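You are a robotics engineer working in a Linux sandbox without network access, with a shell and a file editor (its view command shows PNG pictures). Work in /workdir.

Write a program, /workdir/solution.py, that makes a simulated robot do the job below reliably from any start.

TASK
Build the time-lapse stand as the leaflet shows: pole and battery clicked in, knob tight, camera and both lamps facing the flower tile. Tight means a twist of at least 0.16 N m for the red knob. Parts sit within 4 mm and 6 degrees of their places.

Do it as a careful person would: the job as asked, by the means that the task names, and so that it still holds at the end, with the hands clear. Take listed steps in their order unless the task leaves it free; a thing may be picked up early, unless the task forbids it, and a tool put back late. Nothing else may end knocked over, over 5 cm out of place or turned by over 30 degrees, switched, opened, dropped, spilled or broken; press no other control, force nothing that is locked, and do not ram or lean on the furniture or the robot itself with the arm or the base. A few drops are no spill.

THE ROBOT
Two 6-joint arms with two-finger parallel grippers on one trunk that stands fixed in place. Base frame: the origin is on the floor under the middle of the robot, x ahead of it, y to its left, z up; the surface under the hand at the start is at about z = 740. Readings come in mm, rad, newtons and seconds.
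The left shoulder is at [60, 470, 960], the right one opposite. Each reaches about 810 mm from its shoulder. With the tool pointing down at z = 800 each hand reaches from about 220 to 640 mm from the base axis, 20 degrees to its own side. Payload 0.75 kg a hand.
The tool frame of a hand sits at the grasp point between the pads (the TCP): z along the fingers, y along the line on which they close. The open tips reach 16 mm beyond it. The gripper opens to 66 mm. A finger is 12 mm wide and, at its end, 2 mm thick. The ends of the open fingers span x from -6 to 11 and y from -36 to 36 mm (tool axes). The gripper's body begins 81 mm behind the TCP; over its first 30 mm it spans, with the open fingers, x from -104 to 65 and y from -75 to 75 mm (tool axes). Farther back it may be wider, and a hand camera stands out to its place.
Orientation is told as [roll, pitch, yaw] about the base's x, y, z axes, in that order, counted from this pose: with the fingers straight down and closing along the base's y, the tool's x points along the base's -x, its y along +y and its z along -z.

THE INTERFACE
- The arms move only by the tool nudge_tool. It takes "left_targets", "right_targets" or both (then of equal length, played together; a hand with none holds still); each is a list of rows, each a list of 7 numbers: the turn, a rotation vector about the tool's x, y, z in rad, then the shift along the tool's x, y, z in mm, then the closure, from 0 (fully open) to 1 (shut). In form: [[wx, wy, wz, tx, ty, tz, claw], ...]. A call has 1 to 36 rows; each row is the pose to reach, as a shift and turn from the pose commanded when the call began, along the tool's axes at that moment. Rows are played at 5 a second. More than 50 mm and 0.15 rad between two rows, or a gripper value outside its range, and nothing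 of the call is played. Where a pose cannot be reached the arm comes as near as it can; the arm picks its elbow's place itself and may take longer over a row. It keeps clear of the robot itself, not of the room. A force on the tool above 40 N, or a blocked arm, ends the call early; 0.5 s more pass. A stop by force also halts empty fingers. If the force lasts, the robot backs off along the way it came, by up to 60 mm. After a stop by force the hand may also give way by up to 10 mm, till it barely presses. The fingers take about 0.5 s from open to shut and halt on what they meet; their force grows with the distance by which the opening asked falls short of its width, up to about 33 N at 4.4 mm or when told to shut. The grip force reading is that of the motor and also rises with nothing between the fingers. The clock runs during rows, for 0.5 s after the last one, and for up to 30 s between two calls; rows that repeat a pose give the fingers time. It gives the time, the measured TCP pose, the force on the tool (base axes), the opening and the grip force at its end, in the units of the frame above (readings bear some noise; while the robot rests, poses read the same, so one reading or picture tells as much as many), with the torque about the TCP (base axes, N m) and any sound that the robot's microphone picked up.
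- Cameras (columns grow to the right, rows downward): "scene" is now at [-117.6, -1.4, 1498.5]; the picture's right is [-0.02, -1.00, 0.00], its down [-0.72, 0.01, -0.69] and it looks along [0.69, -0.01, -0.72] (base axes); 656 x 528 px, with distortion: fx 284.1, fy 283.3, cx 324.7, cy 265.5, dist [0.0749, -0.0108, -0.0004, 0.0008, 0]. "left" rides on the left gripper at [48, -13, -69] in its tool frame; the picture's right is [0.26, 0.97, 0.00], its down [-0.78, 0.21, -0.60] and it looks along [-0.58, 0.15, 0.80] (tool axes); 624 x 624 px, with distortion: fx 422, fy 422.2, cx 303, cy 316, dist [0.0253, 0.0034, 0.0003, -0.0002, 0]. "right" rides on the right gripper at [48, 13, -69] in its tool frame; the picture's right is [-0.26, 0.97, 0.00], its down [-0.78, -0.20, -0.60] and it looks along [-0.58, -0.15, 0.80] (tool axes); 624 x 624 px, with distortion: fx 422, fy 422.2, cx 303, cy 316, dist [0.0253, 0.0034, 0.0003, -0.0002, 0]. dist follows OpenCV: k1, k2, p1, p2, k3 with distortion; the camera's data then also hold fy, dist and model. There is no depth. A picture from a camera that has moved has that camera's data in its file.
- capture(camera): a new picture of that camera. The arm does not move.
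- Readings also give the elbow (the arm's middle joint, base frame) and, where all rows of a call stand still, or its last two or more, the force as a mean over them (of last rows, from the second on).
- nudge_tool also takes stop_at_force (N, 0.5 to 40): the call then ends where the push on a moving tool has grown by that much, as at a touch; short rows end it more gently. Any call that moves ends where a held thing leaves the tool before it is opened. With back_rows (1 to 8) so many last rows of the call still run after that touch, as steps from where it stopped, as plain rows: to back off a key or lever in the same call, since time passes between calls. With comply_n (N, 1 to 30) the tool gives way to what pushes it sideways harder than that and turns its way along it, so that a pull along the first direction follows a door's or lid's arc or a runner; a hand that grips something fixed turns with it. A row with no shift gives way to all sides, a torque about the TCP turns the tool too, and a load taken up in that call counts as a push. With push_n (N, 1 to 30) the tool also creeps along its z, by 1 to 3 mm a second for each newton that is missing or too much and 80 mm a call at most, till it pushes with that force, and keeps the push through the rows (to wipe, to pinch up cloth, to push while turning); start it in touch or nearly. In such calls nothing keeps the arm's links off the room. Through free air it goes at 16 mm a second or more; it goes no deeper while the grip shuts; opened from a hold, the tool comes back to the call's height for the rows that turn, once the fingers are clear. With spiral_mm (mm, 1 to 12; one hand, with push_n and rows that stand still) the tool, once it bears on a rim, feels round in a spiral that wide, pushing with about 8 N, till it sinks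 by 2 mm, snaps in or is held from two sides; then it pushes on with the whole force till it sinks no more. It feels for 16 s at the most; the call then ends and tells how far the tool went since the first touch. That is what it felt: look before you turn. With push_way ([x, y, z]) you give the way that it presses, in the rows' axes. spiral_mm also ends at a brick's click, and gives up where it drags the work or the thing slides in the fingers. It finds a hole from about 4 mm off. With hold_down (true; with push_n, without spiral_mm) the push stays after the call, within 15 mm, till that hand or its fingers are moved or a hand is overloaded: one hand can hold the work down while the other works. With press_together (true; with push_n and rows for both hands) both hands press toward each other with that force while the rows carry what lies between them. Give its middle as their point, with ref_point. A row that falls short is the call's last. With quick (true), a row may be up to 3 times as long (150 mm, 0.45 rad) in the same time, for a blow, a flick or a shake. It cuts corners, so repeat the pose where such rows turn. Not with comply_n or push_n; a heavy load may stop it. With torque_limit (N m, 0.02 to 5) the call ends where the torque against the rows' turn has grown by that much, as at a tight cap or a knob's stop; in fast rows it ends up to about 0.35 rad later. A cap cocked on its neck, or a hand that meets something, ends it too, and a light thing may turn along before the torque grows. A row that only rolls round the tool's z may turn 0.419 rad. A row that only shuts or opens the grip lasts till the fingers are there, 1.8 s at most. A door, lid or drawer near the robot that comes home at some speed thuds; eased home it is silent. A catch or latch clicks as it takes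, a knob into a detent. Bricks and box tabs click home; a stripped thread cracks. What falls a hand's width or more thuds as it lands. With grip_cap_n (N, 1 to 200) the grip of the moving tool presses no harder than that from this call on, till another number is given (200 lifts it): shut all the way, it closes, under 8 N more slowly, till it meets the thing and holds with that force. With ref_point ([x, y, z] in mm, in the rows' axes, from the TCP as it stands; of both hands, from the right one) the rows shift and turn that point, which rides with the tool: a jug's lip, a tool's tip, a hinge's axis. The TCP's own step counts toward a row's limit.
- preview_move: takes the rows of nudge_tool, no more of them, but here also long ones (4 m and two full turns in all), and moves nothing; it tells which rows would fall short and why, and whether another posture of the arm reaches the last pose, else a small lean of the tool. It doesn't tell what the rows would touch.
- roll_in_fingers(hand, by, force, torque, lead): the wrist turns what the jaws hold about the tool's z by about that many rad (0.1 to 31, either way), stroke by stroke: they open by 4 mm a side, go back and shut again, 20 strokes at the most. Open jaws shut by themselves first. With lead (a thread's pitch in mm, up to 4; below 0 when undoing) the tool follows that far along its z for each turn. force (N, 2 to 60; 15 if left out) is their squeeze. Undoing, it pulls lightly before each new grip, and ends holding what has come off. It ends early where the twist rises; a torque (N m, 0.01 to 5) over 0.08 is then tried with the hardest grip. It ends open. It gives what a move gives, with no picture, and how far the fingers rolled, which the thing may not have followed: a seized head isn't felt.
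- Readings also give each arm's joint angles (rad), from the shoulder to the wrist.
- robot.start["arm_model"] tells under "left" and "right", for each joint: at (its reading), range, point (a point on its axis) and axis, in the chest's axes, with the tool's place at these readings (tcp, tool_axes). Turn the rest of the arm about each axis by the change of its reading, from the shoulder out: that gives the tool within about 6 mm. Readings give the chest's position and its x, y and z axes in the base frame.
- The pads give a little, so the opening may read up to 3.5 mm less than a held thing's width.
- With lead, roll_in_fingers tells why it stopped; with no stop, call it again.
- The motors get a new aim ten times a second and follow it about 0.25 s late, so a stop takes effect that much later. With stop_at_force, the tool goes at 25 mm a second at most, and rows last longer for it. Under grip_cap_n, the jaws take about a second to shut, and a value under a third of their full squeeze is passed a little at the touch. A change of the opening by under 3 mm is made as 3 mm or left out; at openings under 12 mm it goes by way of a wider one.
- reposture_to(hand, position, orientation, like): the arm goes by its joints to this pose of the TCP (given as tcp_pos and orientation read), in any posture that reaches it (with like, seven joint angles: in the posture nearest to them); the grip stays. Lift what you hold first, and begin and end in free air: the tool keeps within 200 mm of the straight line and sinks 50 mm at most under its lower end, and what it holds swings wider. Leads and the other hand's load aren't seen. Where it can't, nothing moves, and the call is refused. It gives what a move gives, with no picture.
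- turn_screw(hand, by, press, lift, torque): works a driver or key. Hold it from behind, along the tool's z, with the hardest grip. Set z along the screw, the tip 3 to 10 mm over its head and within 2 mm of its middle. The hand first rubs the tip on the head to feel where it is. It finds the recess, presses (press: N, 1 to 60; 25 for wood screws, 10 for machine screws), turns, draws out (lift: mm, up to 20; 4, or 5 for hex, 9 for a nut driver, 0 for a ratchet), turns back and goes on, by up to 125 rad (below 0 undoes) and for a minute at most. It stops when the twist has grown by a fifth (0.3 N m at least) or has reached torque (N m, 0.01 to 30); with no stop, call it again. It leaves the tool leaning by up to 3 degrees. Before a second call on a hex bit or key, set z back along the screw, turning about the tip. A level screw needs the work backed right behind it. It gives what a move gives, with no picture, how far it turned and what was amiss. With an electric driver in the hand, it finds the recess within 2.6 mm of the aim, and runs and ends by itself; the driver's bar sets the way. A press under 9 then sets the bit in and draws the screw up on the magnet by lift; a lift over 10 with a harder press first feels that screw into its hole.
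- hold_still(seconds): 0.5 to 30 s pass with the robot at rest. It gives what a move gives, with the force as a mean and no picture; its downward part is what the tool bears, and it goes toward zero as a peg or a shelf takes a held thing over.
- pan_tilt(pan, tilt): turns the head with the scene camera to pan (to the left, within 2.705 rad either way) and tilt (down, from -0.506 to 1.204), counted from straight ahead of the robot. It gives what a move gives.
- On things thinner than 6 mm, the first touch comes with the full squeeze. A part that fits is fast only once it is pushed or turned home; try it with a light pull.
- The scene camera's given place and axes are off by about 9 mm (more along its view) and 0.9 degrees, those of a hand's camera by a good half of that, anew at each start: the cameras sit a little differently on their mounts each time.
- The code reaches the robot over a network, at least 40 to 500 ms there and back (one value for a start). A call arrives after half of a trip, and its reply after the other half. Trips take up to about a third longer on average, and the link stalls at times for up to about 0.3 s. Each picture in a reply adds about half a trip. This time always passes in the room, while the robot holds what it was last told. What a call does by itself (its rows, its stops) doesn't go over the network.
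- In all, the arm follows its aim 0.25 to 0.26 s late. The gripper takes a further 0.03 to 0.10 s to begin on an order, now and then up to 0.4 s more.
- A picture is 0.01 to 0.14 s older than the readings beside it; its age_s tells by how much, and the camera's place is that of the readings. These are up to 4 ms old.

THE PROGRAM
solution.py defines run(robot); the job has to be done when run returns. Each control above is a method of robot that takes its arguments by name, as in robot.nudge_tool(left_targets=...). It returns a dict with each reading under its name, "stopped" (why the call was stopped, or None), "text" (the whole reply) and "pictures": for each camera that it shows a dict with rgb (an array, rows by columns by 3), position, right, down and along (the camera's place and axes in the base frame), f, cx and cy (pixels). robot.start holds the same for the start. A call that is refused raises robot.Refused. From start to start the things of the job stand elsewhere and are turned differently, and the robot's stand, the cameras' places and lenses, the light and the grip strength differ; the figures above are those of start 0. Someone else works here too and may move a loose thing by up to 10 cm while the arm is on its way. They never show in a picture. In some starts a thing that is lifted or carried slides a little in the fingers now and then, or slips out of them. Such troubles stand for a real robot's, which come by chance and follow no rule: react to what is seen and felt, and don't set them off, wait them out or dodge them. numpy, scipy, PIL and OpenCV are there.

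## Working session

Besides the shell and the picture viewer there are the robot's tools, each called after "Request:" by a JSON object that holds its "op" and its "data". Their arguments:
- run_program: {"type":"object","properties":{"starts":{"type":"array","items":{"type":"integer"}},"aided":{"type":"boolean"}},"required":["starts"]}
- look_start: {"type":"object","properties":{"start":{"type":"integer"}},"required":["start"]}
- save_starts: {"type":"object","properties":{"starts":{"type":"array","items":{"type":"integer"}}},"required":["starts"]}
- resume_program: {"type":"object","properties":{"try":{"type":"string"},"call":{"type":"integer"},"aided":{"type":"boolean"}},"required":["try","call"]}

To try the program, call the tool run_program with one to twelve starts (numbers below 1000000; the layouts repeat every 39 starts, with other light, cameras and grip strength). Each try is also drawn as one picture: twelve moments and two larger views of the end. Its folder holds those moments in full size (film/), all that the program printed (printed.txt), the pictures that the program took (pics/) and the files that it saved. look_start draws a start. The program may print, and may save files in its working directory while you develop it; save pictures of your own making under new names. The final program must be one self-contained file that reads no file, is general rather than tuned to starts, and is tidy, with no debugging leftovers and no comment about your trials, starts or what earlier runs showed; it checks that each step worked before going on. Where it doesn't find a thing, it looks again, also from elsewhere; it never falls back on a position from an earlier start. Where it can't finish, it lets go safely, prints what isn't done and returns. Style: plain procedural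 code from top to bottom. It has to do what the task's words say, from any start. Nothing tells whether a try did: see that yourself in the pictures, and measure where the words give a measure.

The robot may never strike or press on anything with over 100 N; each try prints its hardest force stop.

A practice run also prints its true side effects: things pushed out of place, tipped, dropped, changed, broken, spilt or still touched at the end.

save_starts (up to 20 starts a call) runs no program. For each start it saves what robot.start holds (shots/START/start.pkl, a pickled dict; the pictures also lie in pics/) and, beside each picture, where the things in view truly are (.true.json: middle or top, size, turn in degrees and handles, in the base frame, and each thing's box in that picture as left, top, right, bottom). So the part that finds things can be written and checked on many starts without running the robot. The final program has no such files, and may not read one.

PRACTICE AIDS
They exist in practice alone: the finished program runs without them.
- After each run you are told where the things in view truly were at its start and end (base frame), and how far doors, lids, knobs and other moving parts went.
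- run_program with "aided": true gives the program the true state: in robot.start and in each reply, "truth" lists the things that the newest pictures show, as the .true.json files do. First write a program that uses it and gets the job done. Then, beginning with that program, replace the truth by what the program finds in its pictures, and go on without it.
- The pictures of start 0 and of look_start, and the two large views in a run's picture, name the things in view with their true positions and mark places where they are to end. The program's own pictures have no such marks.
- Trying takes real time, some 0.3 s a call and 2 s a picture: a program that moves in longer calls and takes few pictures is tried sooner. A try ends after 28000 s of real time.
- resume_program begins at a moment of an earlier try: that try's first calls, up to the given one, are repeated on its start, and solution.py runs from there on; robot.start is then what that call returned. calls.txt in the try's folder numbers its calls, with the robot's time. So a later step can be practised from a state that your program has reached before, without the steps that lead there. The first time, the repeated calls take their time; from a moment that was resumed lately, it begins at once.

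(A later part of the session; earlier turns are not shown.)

```bash
cd /workdir; cat src/30_arms.py src/80_handling.py
```

```text
# ---------------------------------------------------------------- the arms

UPPER_ARM, UPPER_OFFSET, FOREARM, HAND = np.hypot(300, 59.55), np.arctan2(59.55, 300), 300.0, 199.7
LOWEST = np.array([-1.9, -1.2, UPPER_OFFSET + 0.3, -2.3, 0.25, -2.95])
HIGHEST = np.array([1.9, 1.17, 2.85, 2.3, 2.12, 2.95])
# For each joint: how far it sags for each mm of the hand's lever, how far friction holds it back, what that lever adds
# to the friction, and its stiffness.
SAG = np.array([0, 35, 27, 70, 40, 0]) * 1e-6
FRICTION, FRICTION_PER_MM = np.array([2, 0, 7.4, 2.4, 4, 3.8]) * 1e-3, np.array([0, 28, 3, 25, 0, 0]) * 1e-6
STIFFNESS = np.array([80, 285, 320, 100, 107, 20]) * 1e3
# Spread of the joints' zero points, the shoulder's pose and the hand's pose.
CALIBRATION_SPREAD = np.r_[[0.012] * 3, [0.044] * 3, [0.005] * 3, 8, 5, 1.5, [0.005] * 3, [1.5] * 3]
OPEN = 66.0


def read_tool(name):
    turned = Rotation.from_euler('xyz', job.reading[name + '_orientation']).as_rotvec()
    return shift(job.reading[name + '_tcp_pos']) @ turn(turned) @ turn(Y, np.pi)


def camera_pose(picture):
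    M = shift(picture['position'])
    M[:3, :3] = Rotation.from_matrix(np.array([picture['right'], picture['down'], picture['along']]).T).as_matrix()
    return M


def make_arm(name, side):
    arm = Record(name=name, side=side, shoulder=np.array([60, 470 * side, 960.0]), errors=np.zeros(18),
                          held=None, grip=None, claw=0.0, sightings=[], doubt=(0.05, 8.0))
    arm.mount = arm.camera = inv(read_tool(name)) @ camera_pose(job.reading['pictures'][name])
    take_reading(arm)
    start_afresh(arm)
    arm.rest = solve(arm, shift([250, 420 * side, 1080]) @ turn(Z, -0.25 * side) @ turn(Y, np.pi))[0]
    return arm


def chain(arm, q):
    """The elbow's place and the tool's pose as the motors tell them."""
    upper = shift(arm.shoulder) @ turn(Z, q[..., 0]) @ turn(Y, q[..., 1]) @ shift([59.55, 0, 300])
    wrist = upper @ turn(Y, q[..., 2]) @ shift(FOREARM * Z) @ turn(Z, q[..., 3]) @ turn(Y, q[..., 4])
    return upper[..., :3, 3], wrist @ turn(Z, q[..., 5]) @ shift(HAND * Z)


def joints_for(arm, M):
    """The joint angles at which the motors tell the pose M, with the wrist bent forwards."""
    w = M[..., :3, 3] - HAND * M[..., :3, 2] - arm.shoulder
    waist = np.arctan2(w[..., 1], w[..., 0])
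    bend = np.arccos(np.clip((norm(w) ** 2 - UPPER_ARM ** 2 - FOREARM ** 2) / (2 * UPPER_ARM * FOREARM), -1, 1))
    lean = (np.arctan2(norm(w[..., :2]), w[..., 2])
            - np.arctan2(FOREARM * np.sin(bend), UPPER_ARM + FOREARM * np.cos(bend)))
    W = turn(Y, -lean - bend) @ turn(Z, -waist) @ M
    return np.stack([waist, lean - UPPER_OFFSET, bend + UPPER_OFFSET, np.arctan2(W[..., 1, 2], W[..., 0, 2]),
                     tilt(W), np.arctan2(W[..., 2, 1], -W[..., 2, 0])], -1)


def tool_pose(arm, q=None, errors=None):
    """Where the tool truly is at these joint readings, by the arm's calibration."""
    errors = arm.errors if errors is None else errors
    told = chain(arm, (arm.q if q is None else q) + errors[:6])[1]
    return twist(errors[6:12], arm.shoulder) @ told @ twist(errors[12:])


def solve(arm, M):
    """The joint readings that put the tool truly at M, and how far they keep from their limits."""
    q = joints_for(arm, inv(twist(arm.errors[6:12], arm.shoulder)) @ M @ inv(twist(arm.errors[12:]))) - arm.errors[:6]
    return q, np.minimum(q - LOWEST, HIGHEST - q).min(-1)


def take_reading(arm):
    arm.q = joints_for(arm, read_tool(arm.name))
    arm.opening = job.reading[arm.name + '_width']
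    arm.force = np.array(job.reading[arm.name + '_wrist_force'])
    if arm.held is not None:
        arm.held.pose = tool_pose(arm) @ arm.grip
        if arm.opening < 5:
            arm.held.last, arm.held.pose, arm.held = arm.held.pose[:3, 3], None, None


def note(reading):
    job.reading = reading
    job.sounds += ' '.join(line for line in reading['text'].splitlines() if line.startswith('heard'))
    for arm in job.arms:
        take_reading(arm)


def send(arm, commands, **options):
    """Plays commanded poses as they are. Returns why the robot stopped early, or None."""
    for start in range(0, len(commands), 36):
        part = commands[start:start + 36]
        rows = np.c_[untwist(inv(arm.command) @ part), [arm.claw] * len(part)]
        note(job.robot.nudge_tool(**{arm.name + '_targets': rows.tolist()}, **options))
        arm.command = part[-1]
        if job.reading['stopped']:
            start_afresh(arm)
            return job.reading['stopped']
    return None


def start_afresh(arm):
    """After a stop the robot takes the measured pose as the commanded one."""
    arm.command, arm.goal, arm.aim = read_tool(arm.name), tool_pose(arm), arm.q
    arm.way, arm.trim = np.zeros(6), np.zeros(6)


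def levers(arm, q, point):
    """How far a point of the tool moves for a turn of each joint."""
    P = apply(chain(arm, q[..., None, :] + 1e-5 * np.eye(7, 6))[1], point)
    return (P[..., :6, :] - P[..., 6:, :]) / 1e-5


def commands_for(arm, q, way):
    """The poses to command so that the joints, moving this way, come to rest at q in spite of sag and friction."""
    lever = -levers(arm, q, -90 * Z)[..., 2]
    return chain(arm, q + arm.trim - SAG * lever + way * (FRICTION + FRICTION_PER_MM * np.abs(lever)))[1]


def play(arm, path, step=35.0, learn=0.0, start=None, coasting=False, **options):
    """Moves through joint readings, at most step mm a row. In free air it can learn a share of its miss."""
    commands = [arm.command]
    start = arm.aim if start is None else start
    for goal in path:
        for count in range(1, 400):
            q = np.linspace(start, goal, count + 1)
            ways = np.clip(arm.way + (q[1:] - start) / 0.002, -1, 1) * (not coasting)
            poses = commands_for(arm, q[1:], ways)
            moves = untwist(inv(np.r_[commands[-1][None], poses[:-1]]) @ poses)
            if (norm(moves[:, :3]).max() < 0.14 and norm(moves[:, 3:]).max() < 48 and np.abs(q[1] - q[0]).max() < 0.15
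                    and norm(np.diff(chain(arm, q)[1][:, :3, 3], axis=0)).max() <= step):
                break
        commands += list(poses)
        start, arm.way = goal, ways[-1]
    arm.aim = start
    stopped = send(arm, np.array(commands[1:]), **options)
    if not stopped:
        arm.trim = np.clip(arm.trim + learn * (arm.aim - arm.q), -0.03, 0.03)
    return stopped


def glide(arm, *poses, step=15.0, **options):
    """Moves the tool through poses on straight lines."""
    line = []
    for start, M in zip((arm.goal, *poses), poses):
        x = untwist(M @ inv(start), start[:3, 3])
        line += list(between(start, M, int(max(norm(x[3:]) / step, norm(x[:3]) / (0.006 * step))) + 1))
    path, margin = solve(arm, np.array(line))
    if margin.min() < -0.15:
        raise Trouble('the %s arm cannot follow a straight line there' % arm.name)
    arm.goal = poses[-1]
    if play(arm, path, step * 1.5, **options):
        raise Trouble('the %s arm was stopped: %s' % (arm.name, job.reading['stopped']))


def miss_at(arm, M, point):
    """The turn, and the shift of a point of the tool, that would bring the tool to M."""
    now = tool_pose(arm)
    return untwist(M @ inv(now), apply(now, point))


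def settle(arm, M, across=0.8, upright=1.5, point=np.zeros(3), back=6 * Z, tries=6):
    """Comes to M, always from the same side, till a point of the tool is near its place. Gives the miss that is left."""
    for _ in range(tries):
        glide(arm, shift(back) @ M, M, learn=0.7)
        miss = miss_at(arm, M, point)
        trace('settle', miss, arm.force)
        if norm(miss[3:]) > 10:
            raise Trouble('the %s hand is blocked' % arm.name)
        if norm(miss[3:5]) < across and abs(miss[5]) < upright and norm(miss[:3]) < across / 70:
            break
    return miss


def set_opening(arm, opening, **options):
    arm.claw = float(np.clip(1 - opening / OPEN, 0, 1))
    return send(arm, arm.command[None], **options)


def relax(arm):
    """Makes the measured pose the commanded one, for when it is not known what the robot aims at."""
    start_afresh(arm)
    position, orientation, like = (job.reading[arm.name + key] for key in ('_tcp_pos', '_orientation', '_joint angles'))
    with suppress(job.robot.Refused):
        note(job.robot.reposture_to(hand=arm.name, position=position, orientation=orientation, like=like))
    if job.reading['stopped']:
        start_afresh(arm)
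    ease(arm)


def push_down(arm, force, seconds, **options):
    """Lets the tool sink till it pushes lightly, with this force."""
    send(arm, np.array([arm.command] * int(5 * seconds)), push_n=force, push_way=(-arm.command[2, :3]).tolist(),
         **options)


def bent_by(arm, q, force):
    """The joint angles to aim at so that the tool, held at q, pushes with this force."""
    return q + levers(arm, q, np.zeros(3)) @ force / STIFFNESS


def ease(arm):
    """Takes the force off the tool where it stands."""
    arm.goal, arm.trim = tool_pose(arm), np.zeros(6)
    play(arm, [arm.q], 10.0, coasting=True)


# ---------------------------------------------------------------- picking up and putting down

def between_pads(grip, grasp):
    """The nearest pose in the tool's frame at which a thing has its faces flat on the pads."""
    return twist(untwist(grip @ grasp) * [0, 1, 0, 1, 0, 1]) @ inv(grasp)


def measure_grip(arm, view):
    """Measures how the held thing sits in the fingers, where it may have slid. Tells whether it was found there."""
    shape, shapes, start = arm.held.shape, blockers(view, job.things), between_pads(arm.grip, arm.grasp)
    fixed = Record(**{**vars(view), 'pose': arm.mount, 'pivot': arm.mount[:3, 3], 'slack': 1e-9 * np.eye(6)})

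    def refine(M):
        return fit(shape, M, [fixed], [0.003, 0.06, 0.003, 2, 0.25, 2], shapes=shapes)

    best = refine(start)
    P, along = sharp_edges(shape, inv(arm.mount) @ start, view, shapes)
    if best.score < 0.8 and len(P):
        steps = np.arange(-15, 15.1, 1.5)
        slips = twist(grid([0], np.arange(-0.42, 0.43, 0.035), [0], steps, [0], steps)) @ start
        match = edge_match(view, P, along, inv(arm.mount) @ slips)
        for result in map(refine, slips[np.argsort(-match)[[0, 3, 12]]]):
            best = result if result.score > best.score + 0.04 else best
    trace('grip', arm.held.name, round(best.score, 2), int(best.amount), untwist(best.pose @ inv(arm.grip)))
    if best.score > 0.5 and best.amount > 15:
        arm.grip, arm.held.pose = best.pose, tool_pose(arm) @ best.pose
        return True
    return False


def close_on(arm, thing, index, lean=EYE):
    """Closes the fingers on a thing, after a last look at it. Gives its pose in the tool's frame."""
    grasps = grasps_of(thing)
    G, width = grasps.poses[index], grasps.widths[index]
    travel(arm, solve(arm, thing.pose @ lean @ G @ shift(-STAND_OFF * Z))[0])
    result = remeasure(thing, [snapshot(arm)], (0.04, 2.0))
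    if result is None:
        trace('last fit', job.last_fit)
        raise Trouble('the %s is not where it was' % thing.name)
    seen = result.parts[0].pose @ lean
    trace('seen', thing.name, round(result.score, 2), int(result.amount), untwist(seen @ inv(thing.pose), middle(thing)))
    place_at(thing, result.pose)
    M, P, extra = seen @ G, apply(inv(G), thing.shape.points), 15 * norm(rotvec(lean))
    short = min(TIP + 5 - P[np.abs(P[:, 0] - PAD_X) < 12, 2].min(initial=5), STAND_OFF - 8)
    arm.claw = 1 - gape(width + extra) / OPEN
    settle(arm, M @ shift(-short * Z), 1.5, 3.0, back=-8 * M[:3, 2], tries=4)
    miss = settle(arm, M, 1.3, 1.8, back=-8 * M[:3, 2], tries=3)
    if norm(miss[3:]) > 6:
        raise Trouble('the fingers do not get round the %s' % thing.name)
    grip = inv(tool_pose(arm)) @ seen
    set_opening(arm, 0)
    trace('closed', arm.name, width, arm.opening, miss)
    if not -4.5 < arm.opening - width < 2.5 + extra:
        raise Trouble('the fingers did not close on the %s' % thing.name)
    return between_pads(grip, G)


def holding(arm):
    if arm.held is None:
        raise Trouble('a part slipped out of the %s hand' % arm.name)
    return arm.held


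def take(arm, thing, index, lean):
    arm.grip = close_on(arm, thing, index, lean)
    arm.held, arm.grasp, thing.seat = thing, grasps_of(thing).poses[index], None
    glide(arm, shift(LIFT * Z) @ arm.goal, step=6.0)
    holding(arm)
    measure_grip(arm, snapshot(arm))


def let_go(arm):
    """Opens the fingers and draws the hand back."""
    thing, arm.held = arm.held, None
    set_opening(arm, gape(arm.opening + 1))
    glide(arm, arm.goal @ shift(-STAND_OFF * Z), step=8.0)
    set_opening(arm, OPEN)
    return thing


def grasp_index(arm):
    return norm(grasps_of(arm.held).poses - arm.grasp).sum(1).argmin()


def tool_for(arm, M):
    """The tool's pose that brings the held thing to M."""
    return M @ inv(arm.grip)


def put_down(arm, place):
    travel(arm, solve(arm, tool_for(arm, shift(30 * Z) @ place.pose))[0])
    holding(arm)
    measure_grip(arm, snapshot(arm))
    settle(arm, tool_for(arm, shift(7 * Z) @ place.pose), 3.0, 3.0, tries=2)
    push_down(arm, 2, 1.2)
    relax(arm)
    thing = holding(arm)
    trace('put down', thing.name, untwist(thing.pose @ inv(place.pose), middle(thing)))
    let_go(arm)
    thing.moves += 1
    thing.pose = shift((middle(thing) - apply(place.pose, thing.shape.middle)) * [1, 1, 0]) @ place.pose


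def sight_holder(holder, view):
    """The pose of what is to hold a part, as this view shows it; or None."""
    root = root_of(holder)
    result = remeasure(root, [view])
    if result is not None and result.score > 0.75:
        place_at(root, result.pose)
    if holder is not root:
        was, fits = holder.pose, []
        for swing in (0, -0.04, 0.04):
            holder.pose = was @ turn(Z, swing)
            fits.append(measure(holder, [view], (0.02, 1.5)))
        holder.pose, result = was, max(filter(None, fits), key=lambda f: f.score, default=None)
    trace('holder', holder.name, result and (round(result.score, 2), int(result.amount), untwist(result.parts[0].pose @ inv(holder.pose), middle(holder))))
    return result.parts[0].pose if result is not None and result.amount > 20 else None


def hover(arm, rim):
    """Brings the held thing to rest just over the pose at which it meets the rim of its place."""
    high, middling, low = tool_for(arm, shift([16 * Z, 9 * Z, 5 * Z]) @ rim)
    for _ in range(6):
        glide(arm, high, middling, learn=0.6)
        glide(arm, low, learn=0.5)
        miss = miss_at(arm, low, arm.grip[:3, 3])
        if norm(miss[3:5]) < 1.2:
            break
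    trace('hover', _, miss)


def sight_rim(arm, place, attempt):
    """Holds the thing over its place and measures both. Gives the pose at which it would meet the rim, or None."""
    holder, rim = place.holder, shift(place.depth * Z) @ place.local
    above = tool_for(arm, shift(25 * Z) @ holder.pose @ rim)
    if attempt and norm(above[:3, 3] - arm.goal[:3, 3]) < 70:
        glide(arm, shift((above - arm.goal)[2, 3] * Z) @ arm.goal, above, step=8.0)
    else:
        travel(arm, solve(arm, above)[0])
    thing, view = holding(arm), snapshot(arm)
    if not measure_grip(arm, view) and attempt % 2:
        raise Trouble('the %s is not seen in the fingers' % thing.name)
    seen = sight_holder(holder, view)
    if seen is None:
        seen = sight_holder(holder, look(arm, apply(holder.pose, place.local[:3, 3]), 260))
        if seen is None:
            park(arm)
            inspect(root_of(holder))
            return None
        travel(arm, solve(arm, tool_for(arm, shift(25 * Z) @ seen @ rim))[0])
    return seen @ rim


def insert(arm, place):
    """Slides the held thing into its place, and presses it home if it has a catch. It is still held afterwards.

    Each touch on the rim makes that spot less likely to be the opening, and tells how the hand drifts on its way down.
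    """
    thing, caught = arm.held, arm.held.name in CATCHES
    enough = 3.2 if caught and place.depth < 15 else min(0.8 * place.depth, 8)
    spots = grid(np.arange(-4, 4.1, 0.5), np.arange(-4, 4.1, 0.5), [0])
    odds, drift = np.exp(-0.5 * (norm(spots) / 1.6) ** 2), np.zeros(3)
    for attempt in range(16):
        holding(arm)
        rim = sight_rim(arm, place, attempt)
        if rim is None:
            continue
        aim = spots[odds.argmax()]
        hover(arm, shift(aim - drift) @ rim)
        if thing.name == 'knob':
            return start_thread(arm, rim @ shift(-place.depth * Z))
        job.sounds = ''
        push_down(arm, 2, 1.5 + place.depth / 16)
        landed = (holding(arm).pose - rim)[:3, 3]
        trace('sunk', {}, round(-landed[2], 1), np.r_[untwist(thing.pose @ inv(rim))[:3], landed], arm.force, aim, drift)
        drift += 0.5 * np.clip(landed - aim, -3, 3) * [1, 1, 0]
        odds *= 1 - 0.8 * np.exp(-0.5 * norm((spots - landed)[:, :2]) ** 2)
        for options in ({'spiral_mm': 3}, {}):
            if (rim - holding(arm).pose)[2, 3] < enough and (attempt % 3 == 0 or landed[2] < -4):
                push_down(arm, 2, 0.4 if options else 1.5 + place.depth / 16, **options)
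                trace('sunk', options, round((rim - thing.pose)[2, 3], 1), untwist(inv(rim) @ thing.pose), arm.force)
        relax(arm)
        if not clicked():
            if (rim - holding(arm).pose)[2, 3] < enough:
                continue
            measure_grip(arm, snapshot(arm))
            trace('in?', untwist(inv(rim) @ thing.pose))
            if (rim - thing.pose)[2, 3] < enough - 2 or tilt(thing.pose) > 0.12:
                continue
        press(arm, rim[2, 3] - place.depth + 1.5, range(6, 45, 6) if caught else (2, 5, 9))
        trace('pressed', thing.name, clicked(), place.depth - rim[2, 3] + holding(arm).pose[2, 3])
        if clicked() or (rim - holding(arm).pose)[2, 3] > place.depth - 4:
            return
    raise Trouble('the %s would not go into its place' % thing.name)


def clicked():
    return 'snap' in job.sounds or 'click' in job.sounds


def press(arm, height, forces):
    """Presses straight down with each of the forces in turn, till the held thing clicks or is as low as this."""
    q = arm.q
    for force in forces:
        if arm.held is None or (clicked() if arm.held.name in CATCHES else arm.held.pose[2, 3] < height):
            break
        aim = bent_by(arm, q, -force * Z)
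        stopped = play(arm, [aim, aim], 5.0)
        trace('press', force, arm.force, job.reading[arm.name + '_moment'], untwist(tool_pose(arm) @ inv(tool_pose(arm, q)), arm.goal[:3, 3]))
        if stopped:
            break
    ease(arm)


def sits_in(thing, place, views):
    """Whether one of these views shows the thing in its place. If so, it is noted as built on what holds it."""
    local = place.local
    if thing.name == 'knob':
        local = shift((inv(place.holder.pose) @ thing.pose)[2, 3] * Z) @ turn(Z, heading(inv(place.holder.pose) @ thing.pose))
    for view in views:
        holder = sight_holder(place.holder, view)
        if holder is None:
            continue
        was, thing.pose = thing.pose, holder @ local
        result, thing.pose = measure(thing, [view], (0.04, 2.0)), was
        trace('sits?', thing.name, job.last_fit)
        if result is not None:
            miss = untwist(inv(holder @ local) @ result.parts[0].pose)
            trace('sits', thing.name, round(result.score, 2), int(result.amount), miss)
            if norm(miss[3:5]) < 2.5 and abs(miss[5]) < 3.3 and norm(miss[:3 - (thing.name in ROUND)]) < 0.055:
                thing.seat, thing.pose = place.holder, place.holder.pose @ local
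                return True
    return False


def make_move(thing, move):
    """Takes a thing and puts it down or in. Tells whether it is then seen to sit in a socket."""
    arm, place = move.arm, move.place
    take(arm, thing, move.grasp, move.lean)
    if place.holder is None:
        put_down(arm, place)
        return False
    insert(arm, place)
    let_go(arm)
    return sits_in(thing, place, [snapshot(arm)])


def drop_off(arm):
    """After a failure: puts down what the hand holds, or opens it, and brings it into free air."""
    start_afresh(arm)
    relax(arm)
    if arm.held is None:
        if free_at(arm, arm.q[None])[0] < 15:
            let_go(arm)
        return
    thing = arm.held
    if free_at(arm, arm.q[None])[0] < 15:
        glide(arm, shift(LIFT * Z) @ arm.goal, step=6.0)
    for ways in (STEADY[thing.name], [EYE]):
        places = free_places(holding(arm), 500, ways=ways)
        tools = tool_for(arm, np.array([p.pose for p in places]))
        costs = reach_cost(arm, tools)[0] + norm(tools[:, :3, 3] - arm.goal[:3, 3]) / 200 + [p.cost for p in places]
        costs += NEVER * (tools[:, 2, 2] > -0.35)
        for i in np.argsort(costs)[:60]:
            held_there = tools[i] @ inv(arm.grasp)
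            if costs[i] + room_cost(arm, thing, held_there, np.array([grasp_index(arm)]))[0] < NEVER:
                return put_down(arm, places[i])
    raise Trouble('there is no place to put the %s down' % thing.name)
```

```bash
cd /workdir; cat src/70_planning.py src/72_places.py src/85_walking.py
```

```text
# ---------------------------------------------------------------- choosing grasps

# Where a thing can be held: the point between the pads, the closing line, the width there,
# how far the finger tips reach past the point, and a cost.
HOLDS = {
    'base': [((0, 65, 39), axis, 36.1, 8, 0) for axis in (X, Y)]
            + [((x, -40, 32), axis, 28.1, 7, 0) for x in (-102, 102) for axis in (X, Y)],
    'battery': [((0, 0, 25), Y, 26, 9, 0), ((0, 0, 18), Y, 26, 9, 0.1), ((0, 0, 18), Z, 36, 9, 0.2),
                ((0, 0, 23), X, 56, 8, 0.7), ((0, 0, 18), X, 56, 8, 0.8), ((0, 0, 28), X, 56, 8, 0.9),
                ((18, 0, 18), Y, 26, 9, 0.6), ((-18, 0, 18), Y, 26, 9, 0.6)],
    'tile': [((0, 0, 12), axis, 56, 5.5, 0.3) for axis in (X, Y)]
            + [(18 * level(a) + 8 * Z, Z, 16, 9, 1) for a in np.arange(4) * np.pi / 2],
    'lamp': [((0, 0, z), axis, 18, 8, cost) for z, cost in ((38, 0.5), (52, 0.2), (66, 0)) for axis in (X, Y)]
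            + [(apply(LAMP_HEAD, -3 * Z), X, 44, 8, 0.4), (apply(LAMP_HEAD, 4 * Z), LAMP_HEAD[:3, 1], 13.7, 9, 0.7)],
    'pole': [((0, 0, z), axis, 26, 9, cost) for z, cost in ((55, 0), (70, 0), (90, 0), (127, 0)) for axis in (X, Y)]
            + [((0, 0, 153), axis, 16, 8, 0.4) for axis in (X, Y)],
    'boom': [((0, 0, 13), X, 32, 9, 0), ((0, -32, 10), X, 22, 7, 1.2), ((0, 0, 22), Y, 32, 4.5, 2)],
    'knob': [((0, 0, 19), level(a + np.pi / 6), 35.3, 8, 0) for a in LOBES[:3]]
            + [((0, 0, 19), level(a), 39, 8, 0.8) for a in LOBES[:3]] + [((0, 0, 12), Z, 24.7, 6, 1.5)],
    'camera': [((0, 0, 28), Y, 40, 8, 0), ((0, 0, 23), Y, 40, 9, 0.1), ((0, 0, 28), X, 56, 8, 0.7),
               ((0, 0, 23), X, 56, 8, 0.8)] + [((x, 0, 23), Z, 26.8, 8, 1) for x in (-20, 20)],
    'weight': [((0, 0, 12), level(a), 38, 8, 0) for a in np.arange(6) * np.pi / 6]
              + [(12 * level(a) + 10 * Z, Z, 20, 6, 1) for a in LOBES],
}
PAD_X, TIP = 4.0, 15.8
LENS = np.array([[48.0, 0, -69]])
STAND_OFF, LIFT = 45.0, 40.0
NEVER = 1e3
GRASPS = {}


def grasps_of(thing):
    """All poses of the tool in a thing's frame at which the hand fits round it, with their widths and costs."""
    if thing.name not in GRASPS:
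        rows = []
        for point, axis, width, bite, cost in HOLDS[thing.name]:
            along = unit(np.cross(axis, Z if abs(axis[2]) < 0.9 else X))
            fingers, balls = finger_shape(width + 2), [hand_balls(arm, width + 2) for arm in job.arms]
            for closing in (axis, -axis):
                frame = shift(point)
                frame[:3, :3] = np.array([along, closing, np.cross(along, closing)]).T
                for G in frame @ turn(Y, np.radians(np.arange(0, 360, 7.5))) @ shift([-PAD_X, 0, bite - TIP]):
                    inside = apply(inv(G), thing.shape.points)
                    if (all((outside(thing.shape, apply(G, b[:, :3])) > b[:, 3]).all() for b in balls)
                            and outside(fingers, inside).min() > 0):
                        rows.append((G, width, cost + 2 * (outside(thing.shape, apply(G, LENS)) < 25).any()))
        GRASPS[thing.name] = Record(poses=np.array([r[0] for r in rows]), widths=np.array([r[1] for r in rows]),
                                    costs=np.array([r[2] for r in rows]))
    return GRASPS[thing.name]


def reach_cost(arm, tools):
    """How awkward tool poses are for the arm, and its joints there."""
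    q, margin = solve(arm, tools)
    cost = (0.06 / np.maximum(margin, 0.01) + 0.8 * (1 - tools[..., 2, 2] ** 2) + 0.15 * q[..., 3] ** 2
            + 6 * np.maximum(1.4 - q[..., 2], 0) ** 2)
    return np.where(margin > 0.02, cost, NEVER), q


def grasp_room(arm, tools, opening, ignore):
    """The room round the hand at each pose; it counts for less the farther it is from the finger tips."""
    balls = hand_balls(arm, opening)
    scale = 1 + np.maximum(10 - balls[:, 2], 0) / 45
    room = (room_left(apply(tools, balls[:, :3]), balls[:, 3], ignore, each=True) / scale).min(-1)
    edges = np.concatenate([apply(t.pose, t.shape.points) for t in job.things if t.pose is not None and t not in ignore])
    edges = edges[norm(edges - tools[:, :3, 3].mean(0)) < 120]
    open_ones = np.flatnonzero(room > 0)
    if len(edges) and len(open_ones):
        gaps = outside(finger_shape(opening), apply(inv(tools[open_ones]), edges[:: len(edges) // 400 + 1]))
        room[open_ones] = np.minimum(room[open_ones], gaps.min(-1))
    return room


def room_cost(arm, thing, M, chosen, ignore=()):
    """What it costs, in room and reach on the way in and out, to hold a thing at M with these grasps."""
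    grasps = grasps_of(thing)
    tools, widths = M @ grasps.poses[chosen], grasps.widths[chosen]
    back, above = tools @ shift(-STAND_OFF * Z), shift(LIFT * Z) @ tools
    room = np.full(len(tools), 30.0)
    for width in set(widths):
        for poses, opening in ((tools, gape(width)), (tools, width), (tools @ shift(-20 * Z), gape(width)),
                               (back, OPEN), (above, width)):
            i = np.flatnonzero((widths == width) & (room > 0.8))
            if len(i):
                room[i] = np.minimum(room[i], grasp_room(arm, poses[i], opening, [thing, *ignore]))
    q, margin = solve(arm, np.array([tools, back, above]))
    limbs = room_left(limb_points(arm, q[0], tools), 42.0, [thing])
    good = (room > 0.8) & (limbs > 10) & (margin.min(0) > -0.03) & (np.ptp(q, axis=0).max(-1) < 0.9)
    return np.where(good, 2.5 / (np.maximum(room, 0) + 0.3) + 10 * np.maximum(0.04 - margin.min(0), 0), NEVER)


def gape(width):
    return min(width + 11, OPEN)


def stroke_lobes(arm, M, grasps):
    """For each grasp of the knob at M, by how many lobes one stroke can turn it."""
    cost, q = reach_cost(arm, M @ turn(Z, -np.arange(13) * np.pi / 12)[:, None] @ grasps.poses)
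    fine = (cost < 4) & (np.abs(np.diff(q, axis=0, prepend=q[:1])).max(-1) < 0.6) & (grasps.poses[:, 2, 2] < -0.4)
    return np.maximum(np.cumprod(fine, 0).sum(0) - 1, 0) // 4 * (grasps.widths == 35.3)


def plan_moves(thing, goals, stops=(), ignore=()):
    """The cheapest way of bringing a thing to one of the goal places, by way of up to three of the stops.

    Gives its cost and its moves, each an arm, a grasp and a place. For a thing that lies far away, the hand may lean
    outwards and let it roll into the grip.
    """
    outwards = min(((middle(thing) - arm.shoulder) * [1, 1, 0] for arm in job.arms), key=norm)
    can_roll = thing.seat is None and (thing.name not in ('pole', 'lamp') or tilt(thing.pose) > 1)
    plans = []
    for angle in (0, 0.15, 0.3, 0.45) if can_roll and norm(outwards) > 570 else [0]:
        rolled = twist(np.r_[angle * np.cross(unit(outwards), Z), 0, 0, 0], middle(thing)) @ thing.pose
        cost, moves = cheapest_moves(thing, rolled, goals, stops, ignore)
        for move in moves[:1]:
            move.lean = inv(thing.pose) @ rolled
        plans.append((cost + 12 * angle, moves))
    return min(plans, key=lambda plan: plan[0])


def cheapest_moves(thing, start, goals, stops, ignore):
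    """Searches over places, arms and grasps. The room at a place is only examined once a plan would use it."""
    grasps = grasps_of(thing)
    places = [Record(pose=start, holder=None, cost=0.0), *goals, *stops]
    poses, risks = np.array([p.pose for p in places]), np.array([p.cost for p in places])
    count, sockets = len(grasps.poses), np.array([p.holder is not None for p in places])
    costs = np.full((len(places), 2, count), NEVER, np.float32)
    p, g = np.nonzero(poses[:, 2, :3] @ grasps.poses[:, :3, 2].T < -0.35)
    for a, arm in enumerate(job.arms):
        near = norm(poses[p, :3, 3] - arm.shoulder) < 850
        tools = poses[p[near]] @ grasps.poses[g[near]]
        blind = 4 * np.maximum(tools[:, 2, :3] @ arm.mount[:3, 2] + 0.55, 0)
        costs[p[near], a, g[near]] = reach_cost(arm, tools)[0] + blind * sockets[p[near]]
    for i, goal in enumerate(goals, 1):
        for a, arm in enumerate(job.arms):
            if goal.holder is not None and thing.name == 'pole':
                costs[i, a] += 0.015 * grasps.poses[:, 2, 3]
            if goal.holder is not None and thing.name == 'knob':
                costs[i, a] += np.array([NEVER, 3, 0.3, 0])[stroke_lobes(arm, goal.pose, grasps)]
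    costs[sockets] += 5 * (grasps.widths < 15)
    costs[0] += np.array([penalty(thing, arm, grasps) for arm in job.arms])
    examined = set()
    flat, each = costs.reshape(len(places), -1), np.tile(grasps.costs, 2) + 2 + 0.6 * thing.moves
    for _ in range(400):
        arrive, steps = np.r_[0, [NEVER] * (len(places) - 1)], []
        for _ in range(4 if len(stops) else 1):
            lifted = arrive[:, None] + flat
            source = lifted.argmin(0)
            lowered = lifted.min(0) + each + flat
            arrive = lowered.min(1) + risks
            arrive[0] = NEVER
            steps.append((arrive.copy(), lowered.argmin(1), source))
            arrive[1:1 + len(goals)] = NEVER
        total, last, end = min((s[0][1 + i], k, 1 + i) for k, s in enumerate(steps) for i in range(len(goals)))
        if total >= NEVER:
            break
        moves, doubtful = [], set()
        for _, grasp, source in steps[last::-1]:
            a, g = divmod(grasp[end], count)
            moves.insert(0, Record(arm=job.arms[a], grasp=g, place=places[end]))
            doubtful |= {(end, a), (source[grasp[end]], a)} - examined
            end = source[grasp[end]]
        if not doubtful:
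            return total, moves
        for i, a in doubtful:
            chosen = np.flatnonzero(costs[i, a] < NEVER)
            costs[i, a, chosen] += room_cost(job.arms[a], thing, poses[i], chosen, ignore)
        examined |= doubtful
    return NEVER, []


def penalty(thing, arm, grasps):
    """What is added to grasps like those that have failed on this thing."""
    extra = np.zeros(len(grasps.poses))
    for failed_arm, failed in thing.failures:
        alike = np.abs(grasps.poses[:, :3, 1] @ grasps.poses[failed, :3, 1]) > 0.9
        alike &= norm(grasps.poses[:, :3, 3] - grasps.poses[failed, :3, 3]) < 8
        extra += alike * (0.7 + 0.5 * (failed_arm is arm) * (grasps.poses[:, :3, 0] @ grasps.poses[failed, :3, 0] > 0.9))
    return extra


# ---------------------------------------------------------------- places

HALVES, QUARTERS = turn(Z, np.arange(2) * np.pi), turn(Z, np.arange(4) * np.pi / 2)
# Where each part belongs: what holds it, its poses there, and how deep it slides in.
SEATS = {
    'battery': ('base', shift([78, 65, 20]) @ HALVES, 12),
    'tile': ('base', shift([0, -40, 20]) @ QUARTERS, 4),
    'lamp': ('base', [shift([102 * s, -40, 20]) @ turn(Z, -s * np.pi / 2) for s in (1, -1)], 18),
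    'pole': ('base', shift([0, 65, 20]) @ QUARTERS, 26),
    'boom': ('base', [shift([0, 65, 160])], 23.5),
    'knob': ('boom', shift(24 * Z) @ turn(Z, LOBES), 10),
    'camera': ('boom', shift([0, -105, -5.7]) @ HALVES, 7.7),
    'weight': ('boom', shift([0, 52, 9.7]) @ turn(Z, np.arange(12) * np.pi / 6), 28),
}
CATCHES, ROUND = ('battery', 'pole'), ('knob', 'weight')
# The ways of lying in which a part may be put down in between.
STEADY = {'battery': [EYE, turn(X, np.pi / 2), turn(X, -np.pi / 2)], 'tile': [EYE, turn(X, np.pi / 2)],
          'lamp': RESTS['lamp'][1:], 'pole': list(turn(X, np.pi / 2) @ QUARTERS), 'boom': [EYE],
          'knob': [EYE, turn(X, np.pi), turn(X, np.pi / 2)], 'camera': [EYE, turn(X, np.pi), turn(X, np.pi / 2), turn(X, -np.pi / 2)],
          'weight': [EYE]}


def socket_place(holder, local, depth, cost=0.0):
    return Record(pose=holder.pose @ local, holder=holder, local=local, depth=depth, cost=cost)


def vacant(place, thing):
    return all(t is thing or t.pose is None or norm(t.pose[:3, 3] - place.pose[:3, 3]) > 9 for t in job.things)


def seats_of(thing):
    holder, poses, depth = SEATS[thing.name]
    places = [socket_place(named(holder), local, depth) for local in poses]
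    return [p for p in places if thing.name != 'lamp' or vacant(p, thing)]


def seat_at(thing):
    """The place of its own in which a thing seems to be, or None."""
    for place in seats_of(thing):
        miss = untwist(inv(place.pose) @ thing.pose)
        if norm(miss[3:5]) < 6 and abs(miss[5]) < 6 + 8 * (thing.name == 'knob') and norm(miss[:3]) < 0.55:
            return place
    return None


def floor_plan(solids, edge=True):
    """For each cell over the table, its distance from these solids, each given with its pose, and from the edge."""
    image = np.ones(CELLS, np.uint8)
    image[:, :edge * int((job.edge - CORNER[0]) / CELL)] = 0
    for solid, M in solids:
        cells = (apply(M, solid.rings.reshape(-1, 3)) - CORNER)[:, :2] / CELL
        cv2.fillConvexPoly(image, cv2.convexHull(cells.round().astype(np.int32)), 0)
    return np.broadcast_to(CELL * cv2.distanceTransform(image, cv2.DIST_L2, 3), (len(LEVELS), *CELLS))


def solids_of(things, plates=True):
    return [(solid, t.pose) for t in things if t.pose is not None
            for solid in t.shape.solids[int(not plates and 'board' in t.name):]]


def free_places(thing, count, avoid=(), ways=()):
    """Places on the table and the boards where a thing can lie clear of the others and of the solids to avoid."""
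    gaps = floor_plan(solids_of([t for t in job.things if t is not thing and t.seat is None], False) + list(avoid))
    places, shape, ways = [], thing.shape, ways or STEADY[thing.name]
    points = np.r_[some(shape.points, 60), some(shape.corners, 16)]
    for _ in range(20 * count):
        spot = job.random.uniform([job.edge + 25, -480, 0], [600, 480, 0]) * [1, job.random.choice([0.4, 1]), 1]
        spot[1] += job.centre / 2
        spot[2] = surface_height(spot[None])[0]
        way = ways[job.random.integers(len(ways))]
        M = shift(spot) @ turn(Z, job.random.uniform(0, 2 * np.pi)) @ resting(shape, way)
        P = apply(M, points)
        gap = look_up(gaps, P).min()
        if gap > 9 and (surface_height(P + 6 * unit((P - spot) * [1, 1, 0])) == spot[2]).all():
            places.append(Record(pose=M, holder=None, cost=20 / gap))
        if len(places) == count:
            break
    return places


def stops_of(thing):
    """Places where a thing may be put down to be taken anew."""
    places = free_places(thing, 240)
    if thing.name == 'lamp':
        base, board = named('base'), named('lamp board')
        sockets = [(base, [102 * s, -40, 20], 18) for s in (1, -1)]
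        sockets += [(board, [50, y, 6], 14) for y in (70, -10) if board.pose is not None]
        upright = [socket_place(holder, shift(p) @ R, depth, 2.0) for holder, p, depth in sockets for R in QUARTERS]
        places += [p for p in upright if vacant(p, None)]
    return places


# ---------------------------------------------------------------- drawing the base nearer

# Points of the base as complex numbers: the sockets by which it can be pulled, the places that the hands have to
# reach, with the distance from a shoulder up to which that is easy, and its outline.
HANDLES = np.array([65j, 102 - 40j, -102 - 40j])
WORK, EASY = np.array([65j, 117j, 78 + 65j, 102 - 40j, -102 - 40j, -40j]), np.array([530, 590, 590, 590, 590, 590])
OUTLINE = np.concatenate([np.linspace(a, b, 9) for a, b in ((125 + 95j, 95j - 125), (95j - 125, -125 - 95j))] * 2)
OUTLINE[18:] *= -1


def spots(centre, angle, points):
    P = centre[..., None] + np.exp(1j * angle)[..., None] * points
    return np.stack([P.real, P.imag, np.full(P.shape, TABLE)], -1)


def shoulder_distance(P):
    return np.minimum(*[norm((P - arm.shoulder)[..., :2]) for arm in job.arms])


def remoteness(centre, angle):
    """How hard the work is to reach with the base here. Turning it far from how it stood counts, too."""
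    beyond = np.maximum(shoulder_distance(spots(centre, angle, WORK)) - EASY, 0) / 40
    turned = np.abs(np.angle(np.exp(1j * (angle - job.first_heading))))
    return (beyond ** 1.5).sum(-1) + 60 * np.maximum(turned - 0.3, 0)


def pulls(centre, angle, cost, fixed, loose):
    """Where straight pulls at each handle take the base from each given place, step by step, and what they cost."""
    ways = np.exp(2j * np.pi * np.arange(36) / 36)
    centre, angle, cost, handle, way = np.broadcast_arrays(*[a[:, None, None] for a in (centre, angle, cost)],
                                                           HANDLES[:, None], ways)
    least = np.minimum(look_up(fixed, spots(centre, angle, OUTLINE)), 9)
    cost = cost + 0.6 + (np.maximum(shoulder_distance(spots(centre, angle, handle[..., None]))[..., 0] - 600, 0) / 60) ** 2
    steps, hits = [], np.zeros((len(loose),) + cost.shape, bool)
    for _ in range(24):
        lever = handle * np.exp(1j * angle)
        angle = angle + 10 * (lever.conj() * way).imag / (np.abs(lever) ** 2 + 80 ** 2)
        centre = centre + lever + 10 * way - handle * np.exp(1j * angle)
        P = spots(centre, angle, OUTLINE)
        cost = cost + 0.01 + NEVER * (look_up(fixed, P) < least - 2).any(-1)
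        hits |= np.array([(look_up(gaps, P) < 12).any(-1) for gaps in loose], bool).reshape(hits.shape)
        steps.append((centre, angle, cost + 1.5 * hits.sum(0)))
    return [np.stack(values, -1) for values in zip(*steps)]


def plan_pull(base):
    """The first of up to two pulls that make the work easier to reach: arm, grasp and the base's way; or None."""
    centre, angle = np.array([complex(*base.pose[:2, 3])]), heading(base.pose)[None]
    fixed = floor_plan(solids_of([t for t in job.things if t.name not in PARTS and t is not base]))
    loose = [floor_plan(solids_of([t]), False) for t in loose_parts()
             if t.seat is None and norm(middle(t) - middle(base)) < 330]
    centres, angles, costs = [a[0] for a in pulls(centre, angle, np.zeros(1), fixed, loose)]
    totals = (costs + remoteness(centres, angles)).ravel()
    tried = np.unique(np.r_[np.argsort(totals)[:30], some(np.flatnonzero(costs.ravel() < NEVER), 150)])
    further = pulls(*[a.ravel()[tried] for a in (centres, angles, costs)], fixed, loose)
    totals[tried] = np.minimum(totals[tried], (further[2] + remoteness(*further[:2])).reshape(len(tried), -1).min(1))
    grasps, barred = grasps_of(base), {}
    for best in np.argsort(totals)[:300]:
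        if totals[best] > remoteness(centre, angle)[0] - 0.5:
            break
        h, w, last = np.unravel_index(best, costs.shape)
        way = np.array([on_table(c.real, c.imag, a) for c, a in zip(centres[h, w, :last + 1], angles[h, w])])
        chosen = np.flatnonzero(np.abs(grasps.poses[:, 0, 3] - HANDLES[h].real) < 40)
        options = []
        for arm in job.arms:
            cost = reach_cost(arm, np.r_[base.pose[None], way][:, None] @ grasps.poses[chosen])[0].max(0)
            if (h, arm.name) not in barred:
                barred[h, arm.name] = room_cost(arm, base, base.pose, chosen) + penalty(base, arm, grasps)[chosen]
            cost += barred[h, arm.name]
            if cost.min() < NEVER:
                cost[cost < NEVER] += room_cost(arm, base, way[-1], chosen[cost < NEVER], riders(base))
            options.append(Record(cost=cost.min(), arm=arm, grasp=chosen[cost.argmin()], way=way))
        pull = min(options, key=lambda option: option.cost)
        if pull.cost < 5:
            trace('pull', base, remoteness(centre, angle)[0], totals[best], h, pull.arm.name, pull.cost, way[-1][:2, 3], np.degrees(heading(way[-1])))
            return pull
    return None


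def drag(base, pull):
    """Slides the base along a way by one of its sockets, with as much force as it takes to keep to that way."""
    arm, planned = pull.arm, base.pose
    grip = close_on(arm, base, pull.grasp)
    tools = base.pose @ inv(planned) @ pull.way @ inv(grip)
    tools[:, 2, 3] += arm.goal[2, 3] - tools[0, 2, 3]
    force = 6 * unit(tools[0, :3, 3] - arm.goal[:3, 3])
    for M, near in [(M, 12) for M in tools[1:-1:2]] + [(tools[-1], 4)]:
        for _ in range(6):
            stopped = play(arm, [bent_by(arm, solve(arm, M)[0], force)], 8.0)
            behind = (M - tool_pose(arm))[:3, 3] * [1, 1, 0]
            trace('drag', force, behind, (M - tool_pose(arm))[2, 3], arm.force, arm.opening)
            force = force + 0.2 * behind
            if stopped or norm(behind) < near or norm(force) > 22:
                break
        if stopped or norm(force) > 22:
            break
    M = tool_pose(arm) @ grip
    place_at(base, on_table(*M[:2, 3], heading(M)))
    ease(arm)
    let_go(arm)


def bring_near(base):
    """Draws the base towards the robot till the hands reach all of it, moving aside what lies in its way."""
    for _ in range(9):
        pull = plan_pull(base)
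        if pull is None:
            return
        swept = [(base.shape.solids[0], M) for M in pull.way]
        gaps = floor_plan(swept, False)
        in_way = [t for t in loose_parts() if t.seat is None and look_up(gaps, apply(t.pose, t.shape.points)).min() < 10]
        try:
            if in_way:
                set_aside(min(in_way, key=lambda t: aside(t, swept)[0]), swept)
            else:
                drag(base, pull)
        except Trouble as trouble:
            trace('TROUBLE', trouble)
            base.failures.append((pull.arm, pull.grasp))
            recover()
        inspect(base)
```

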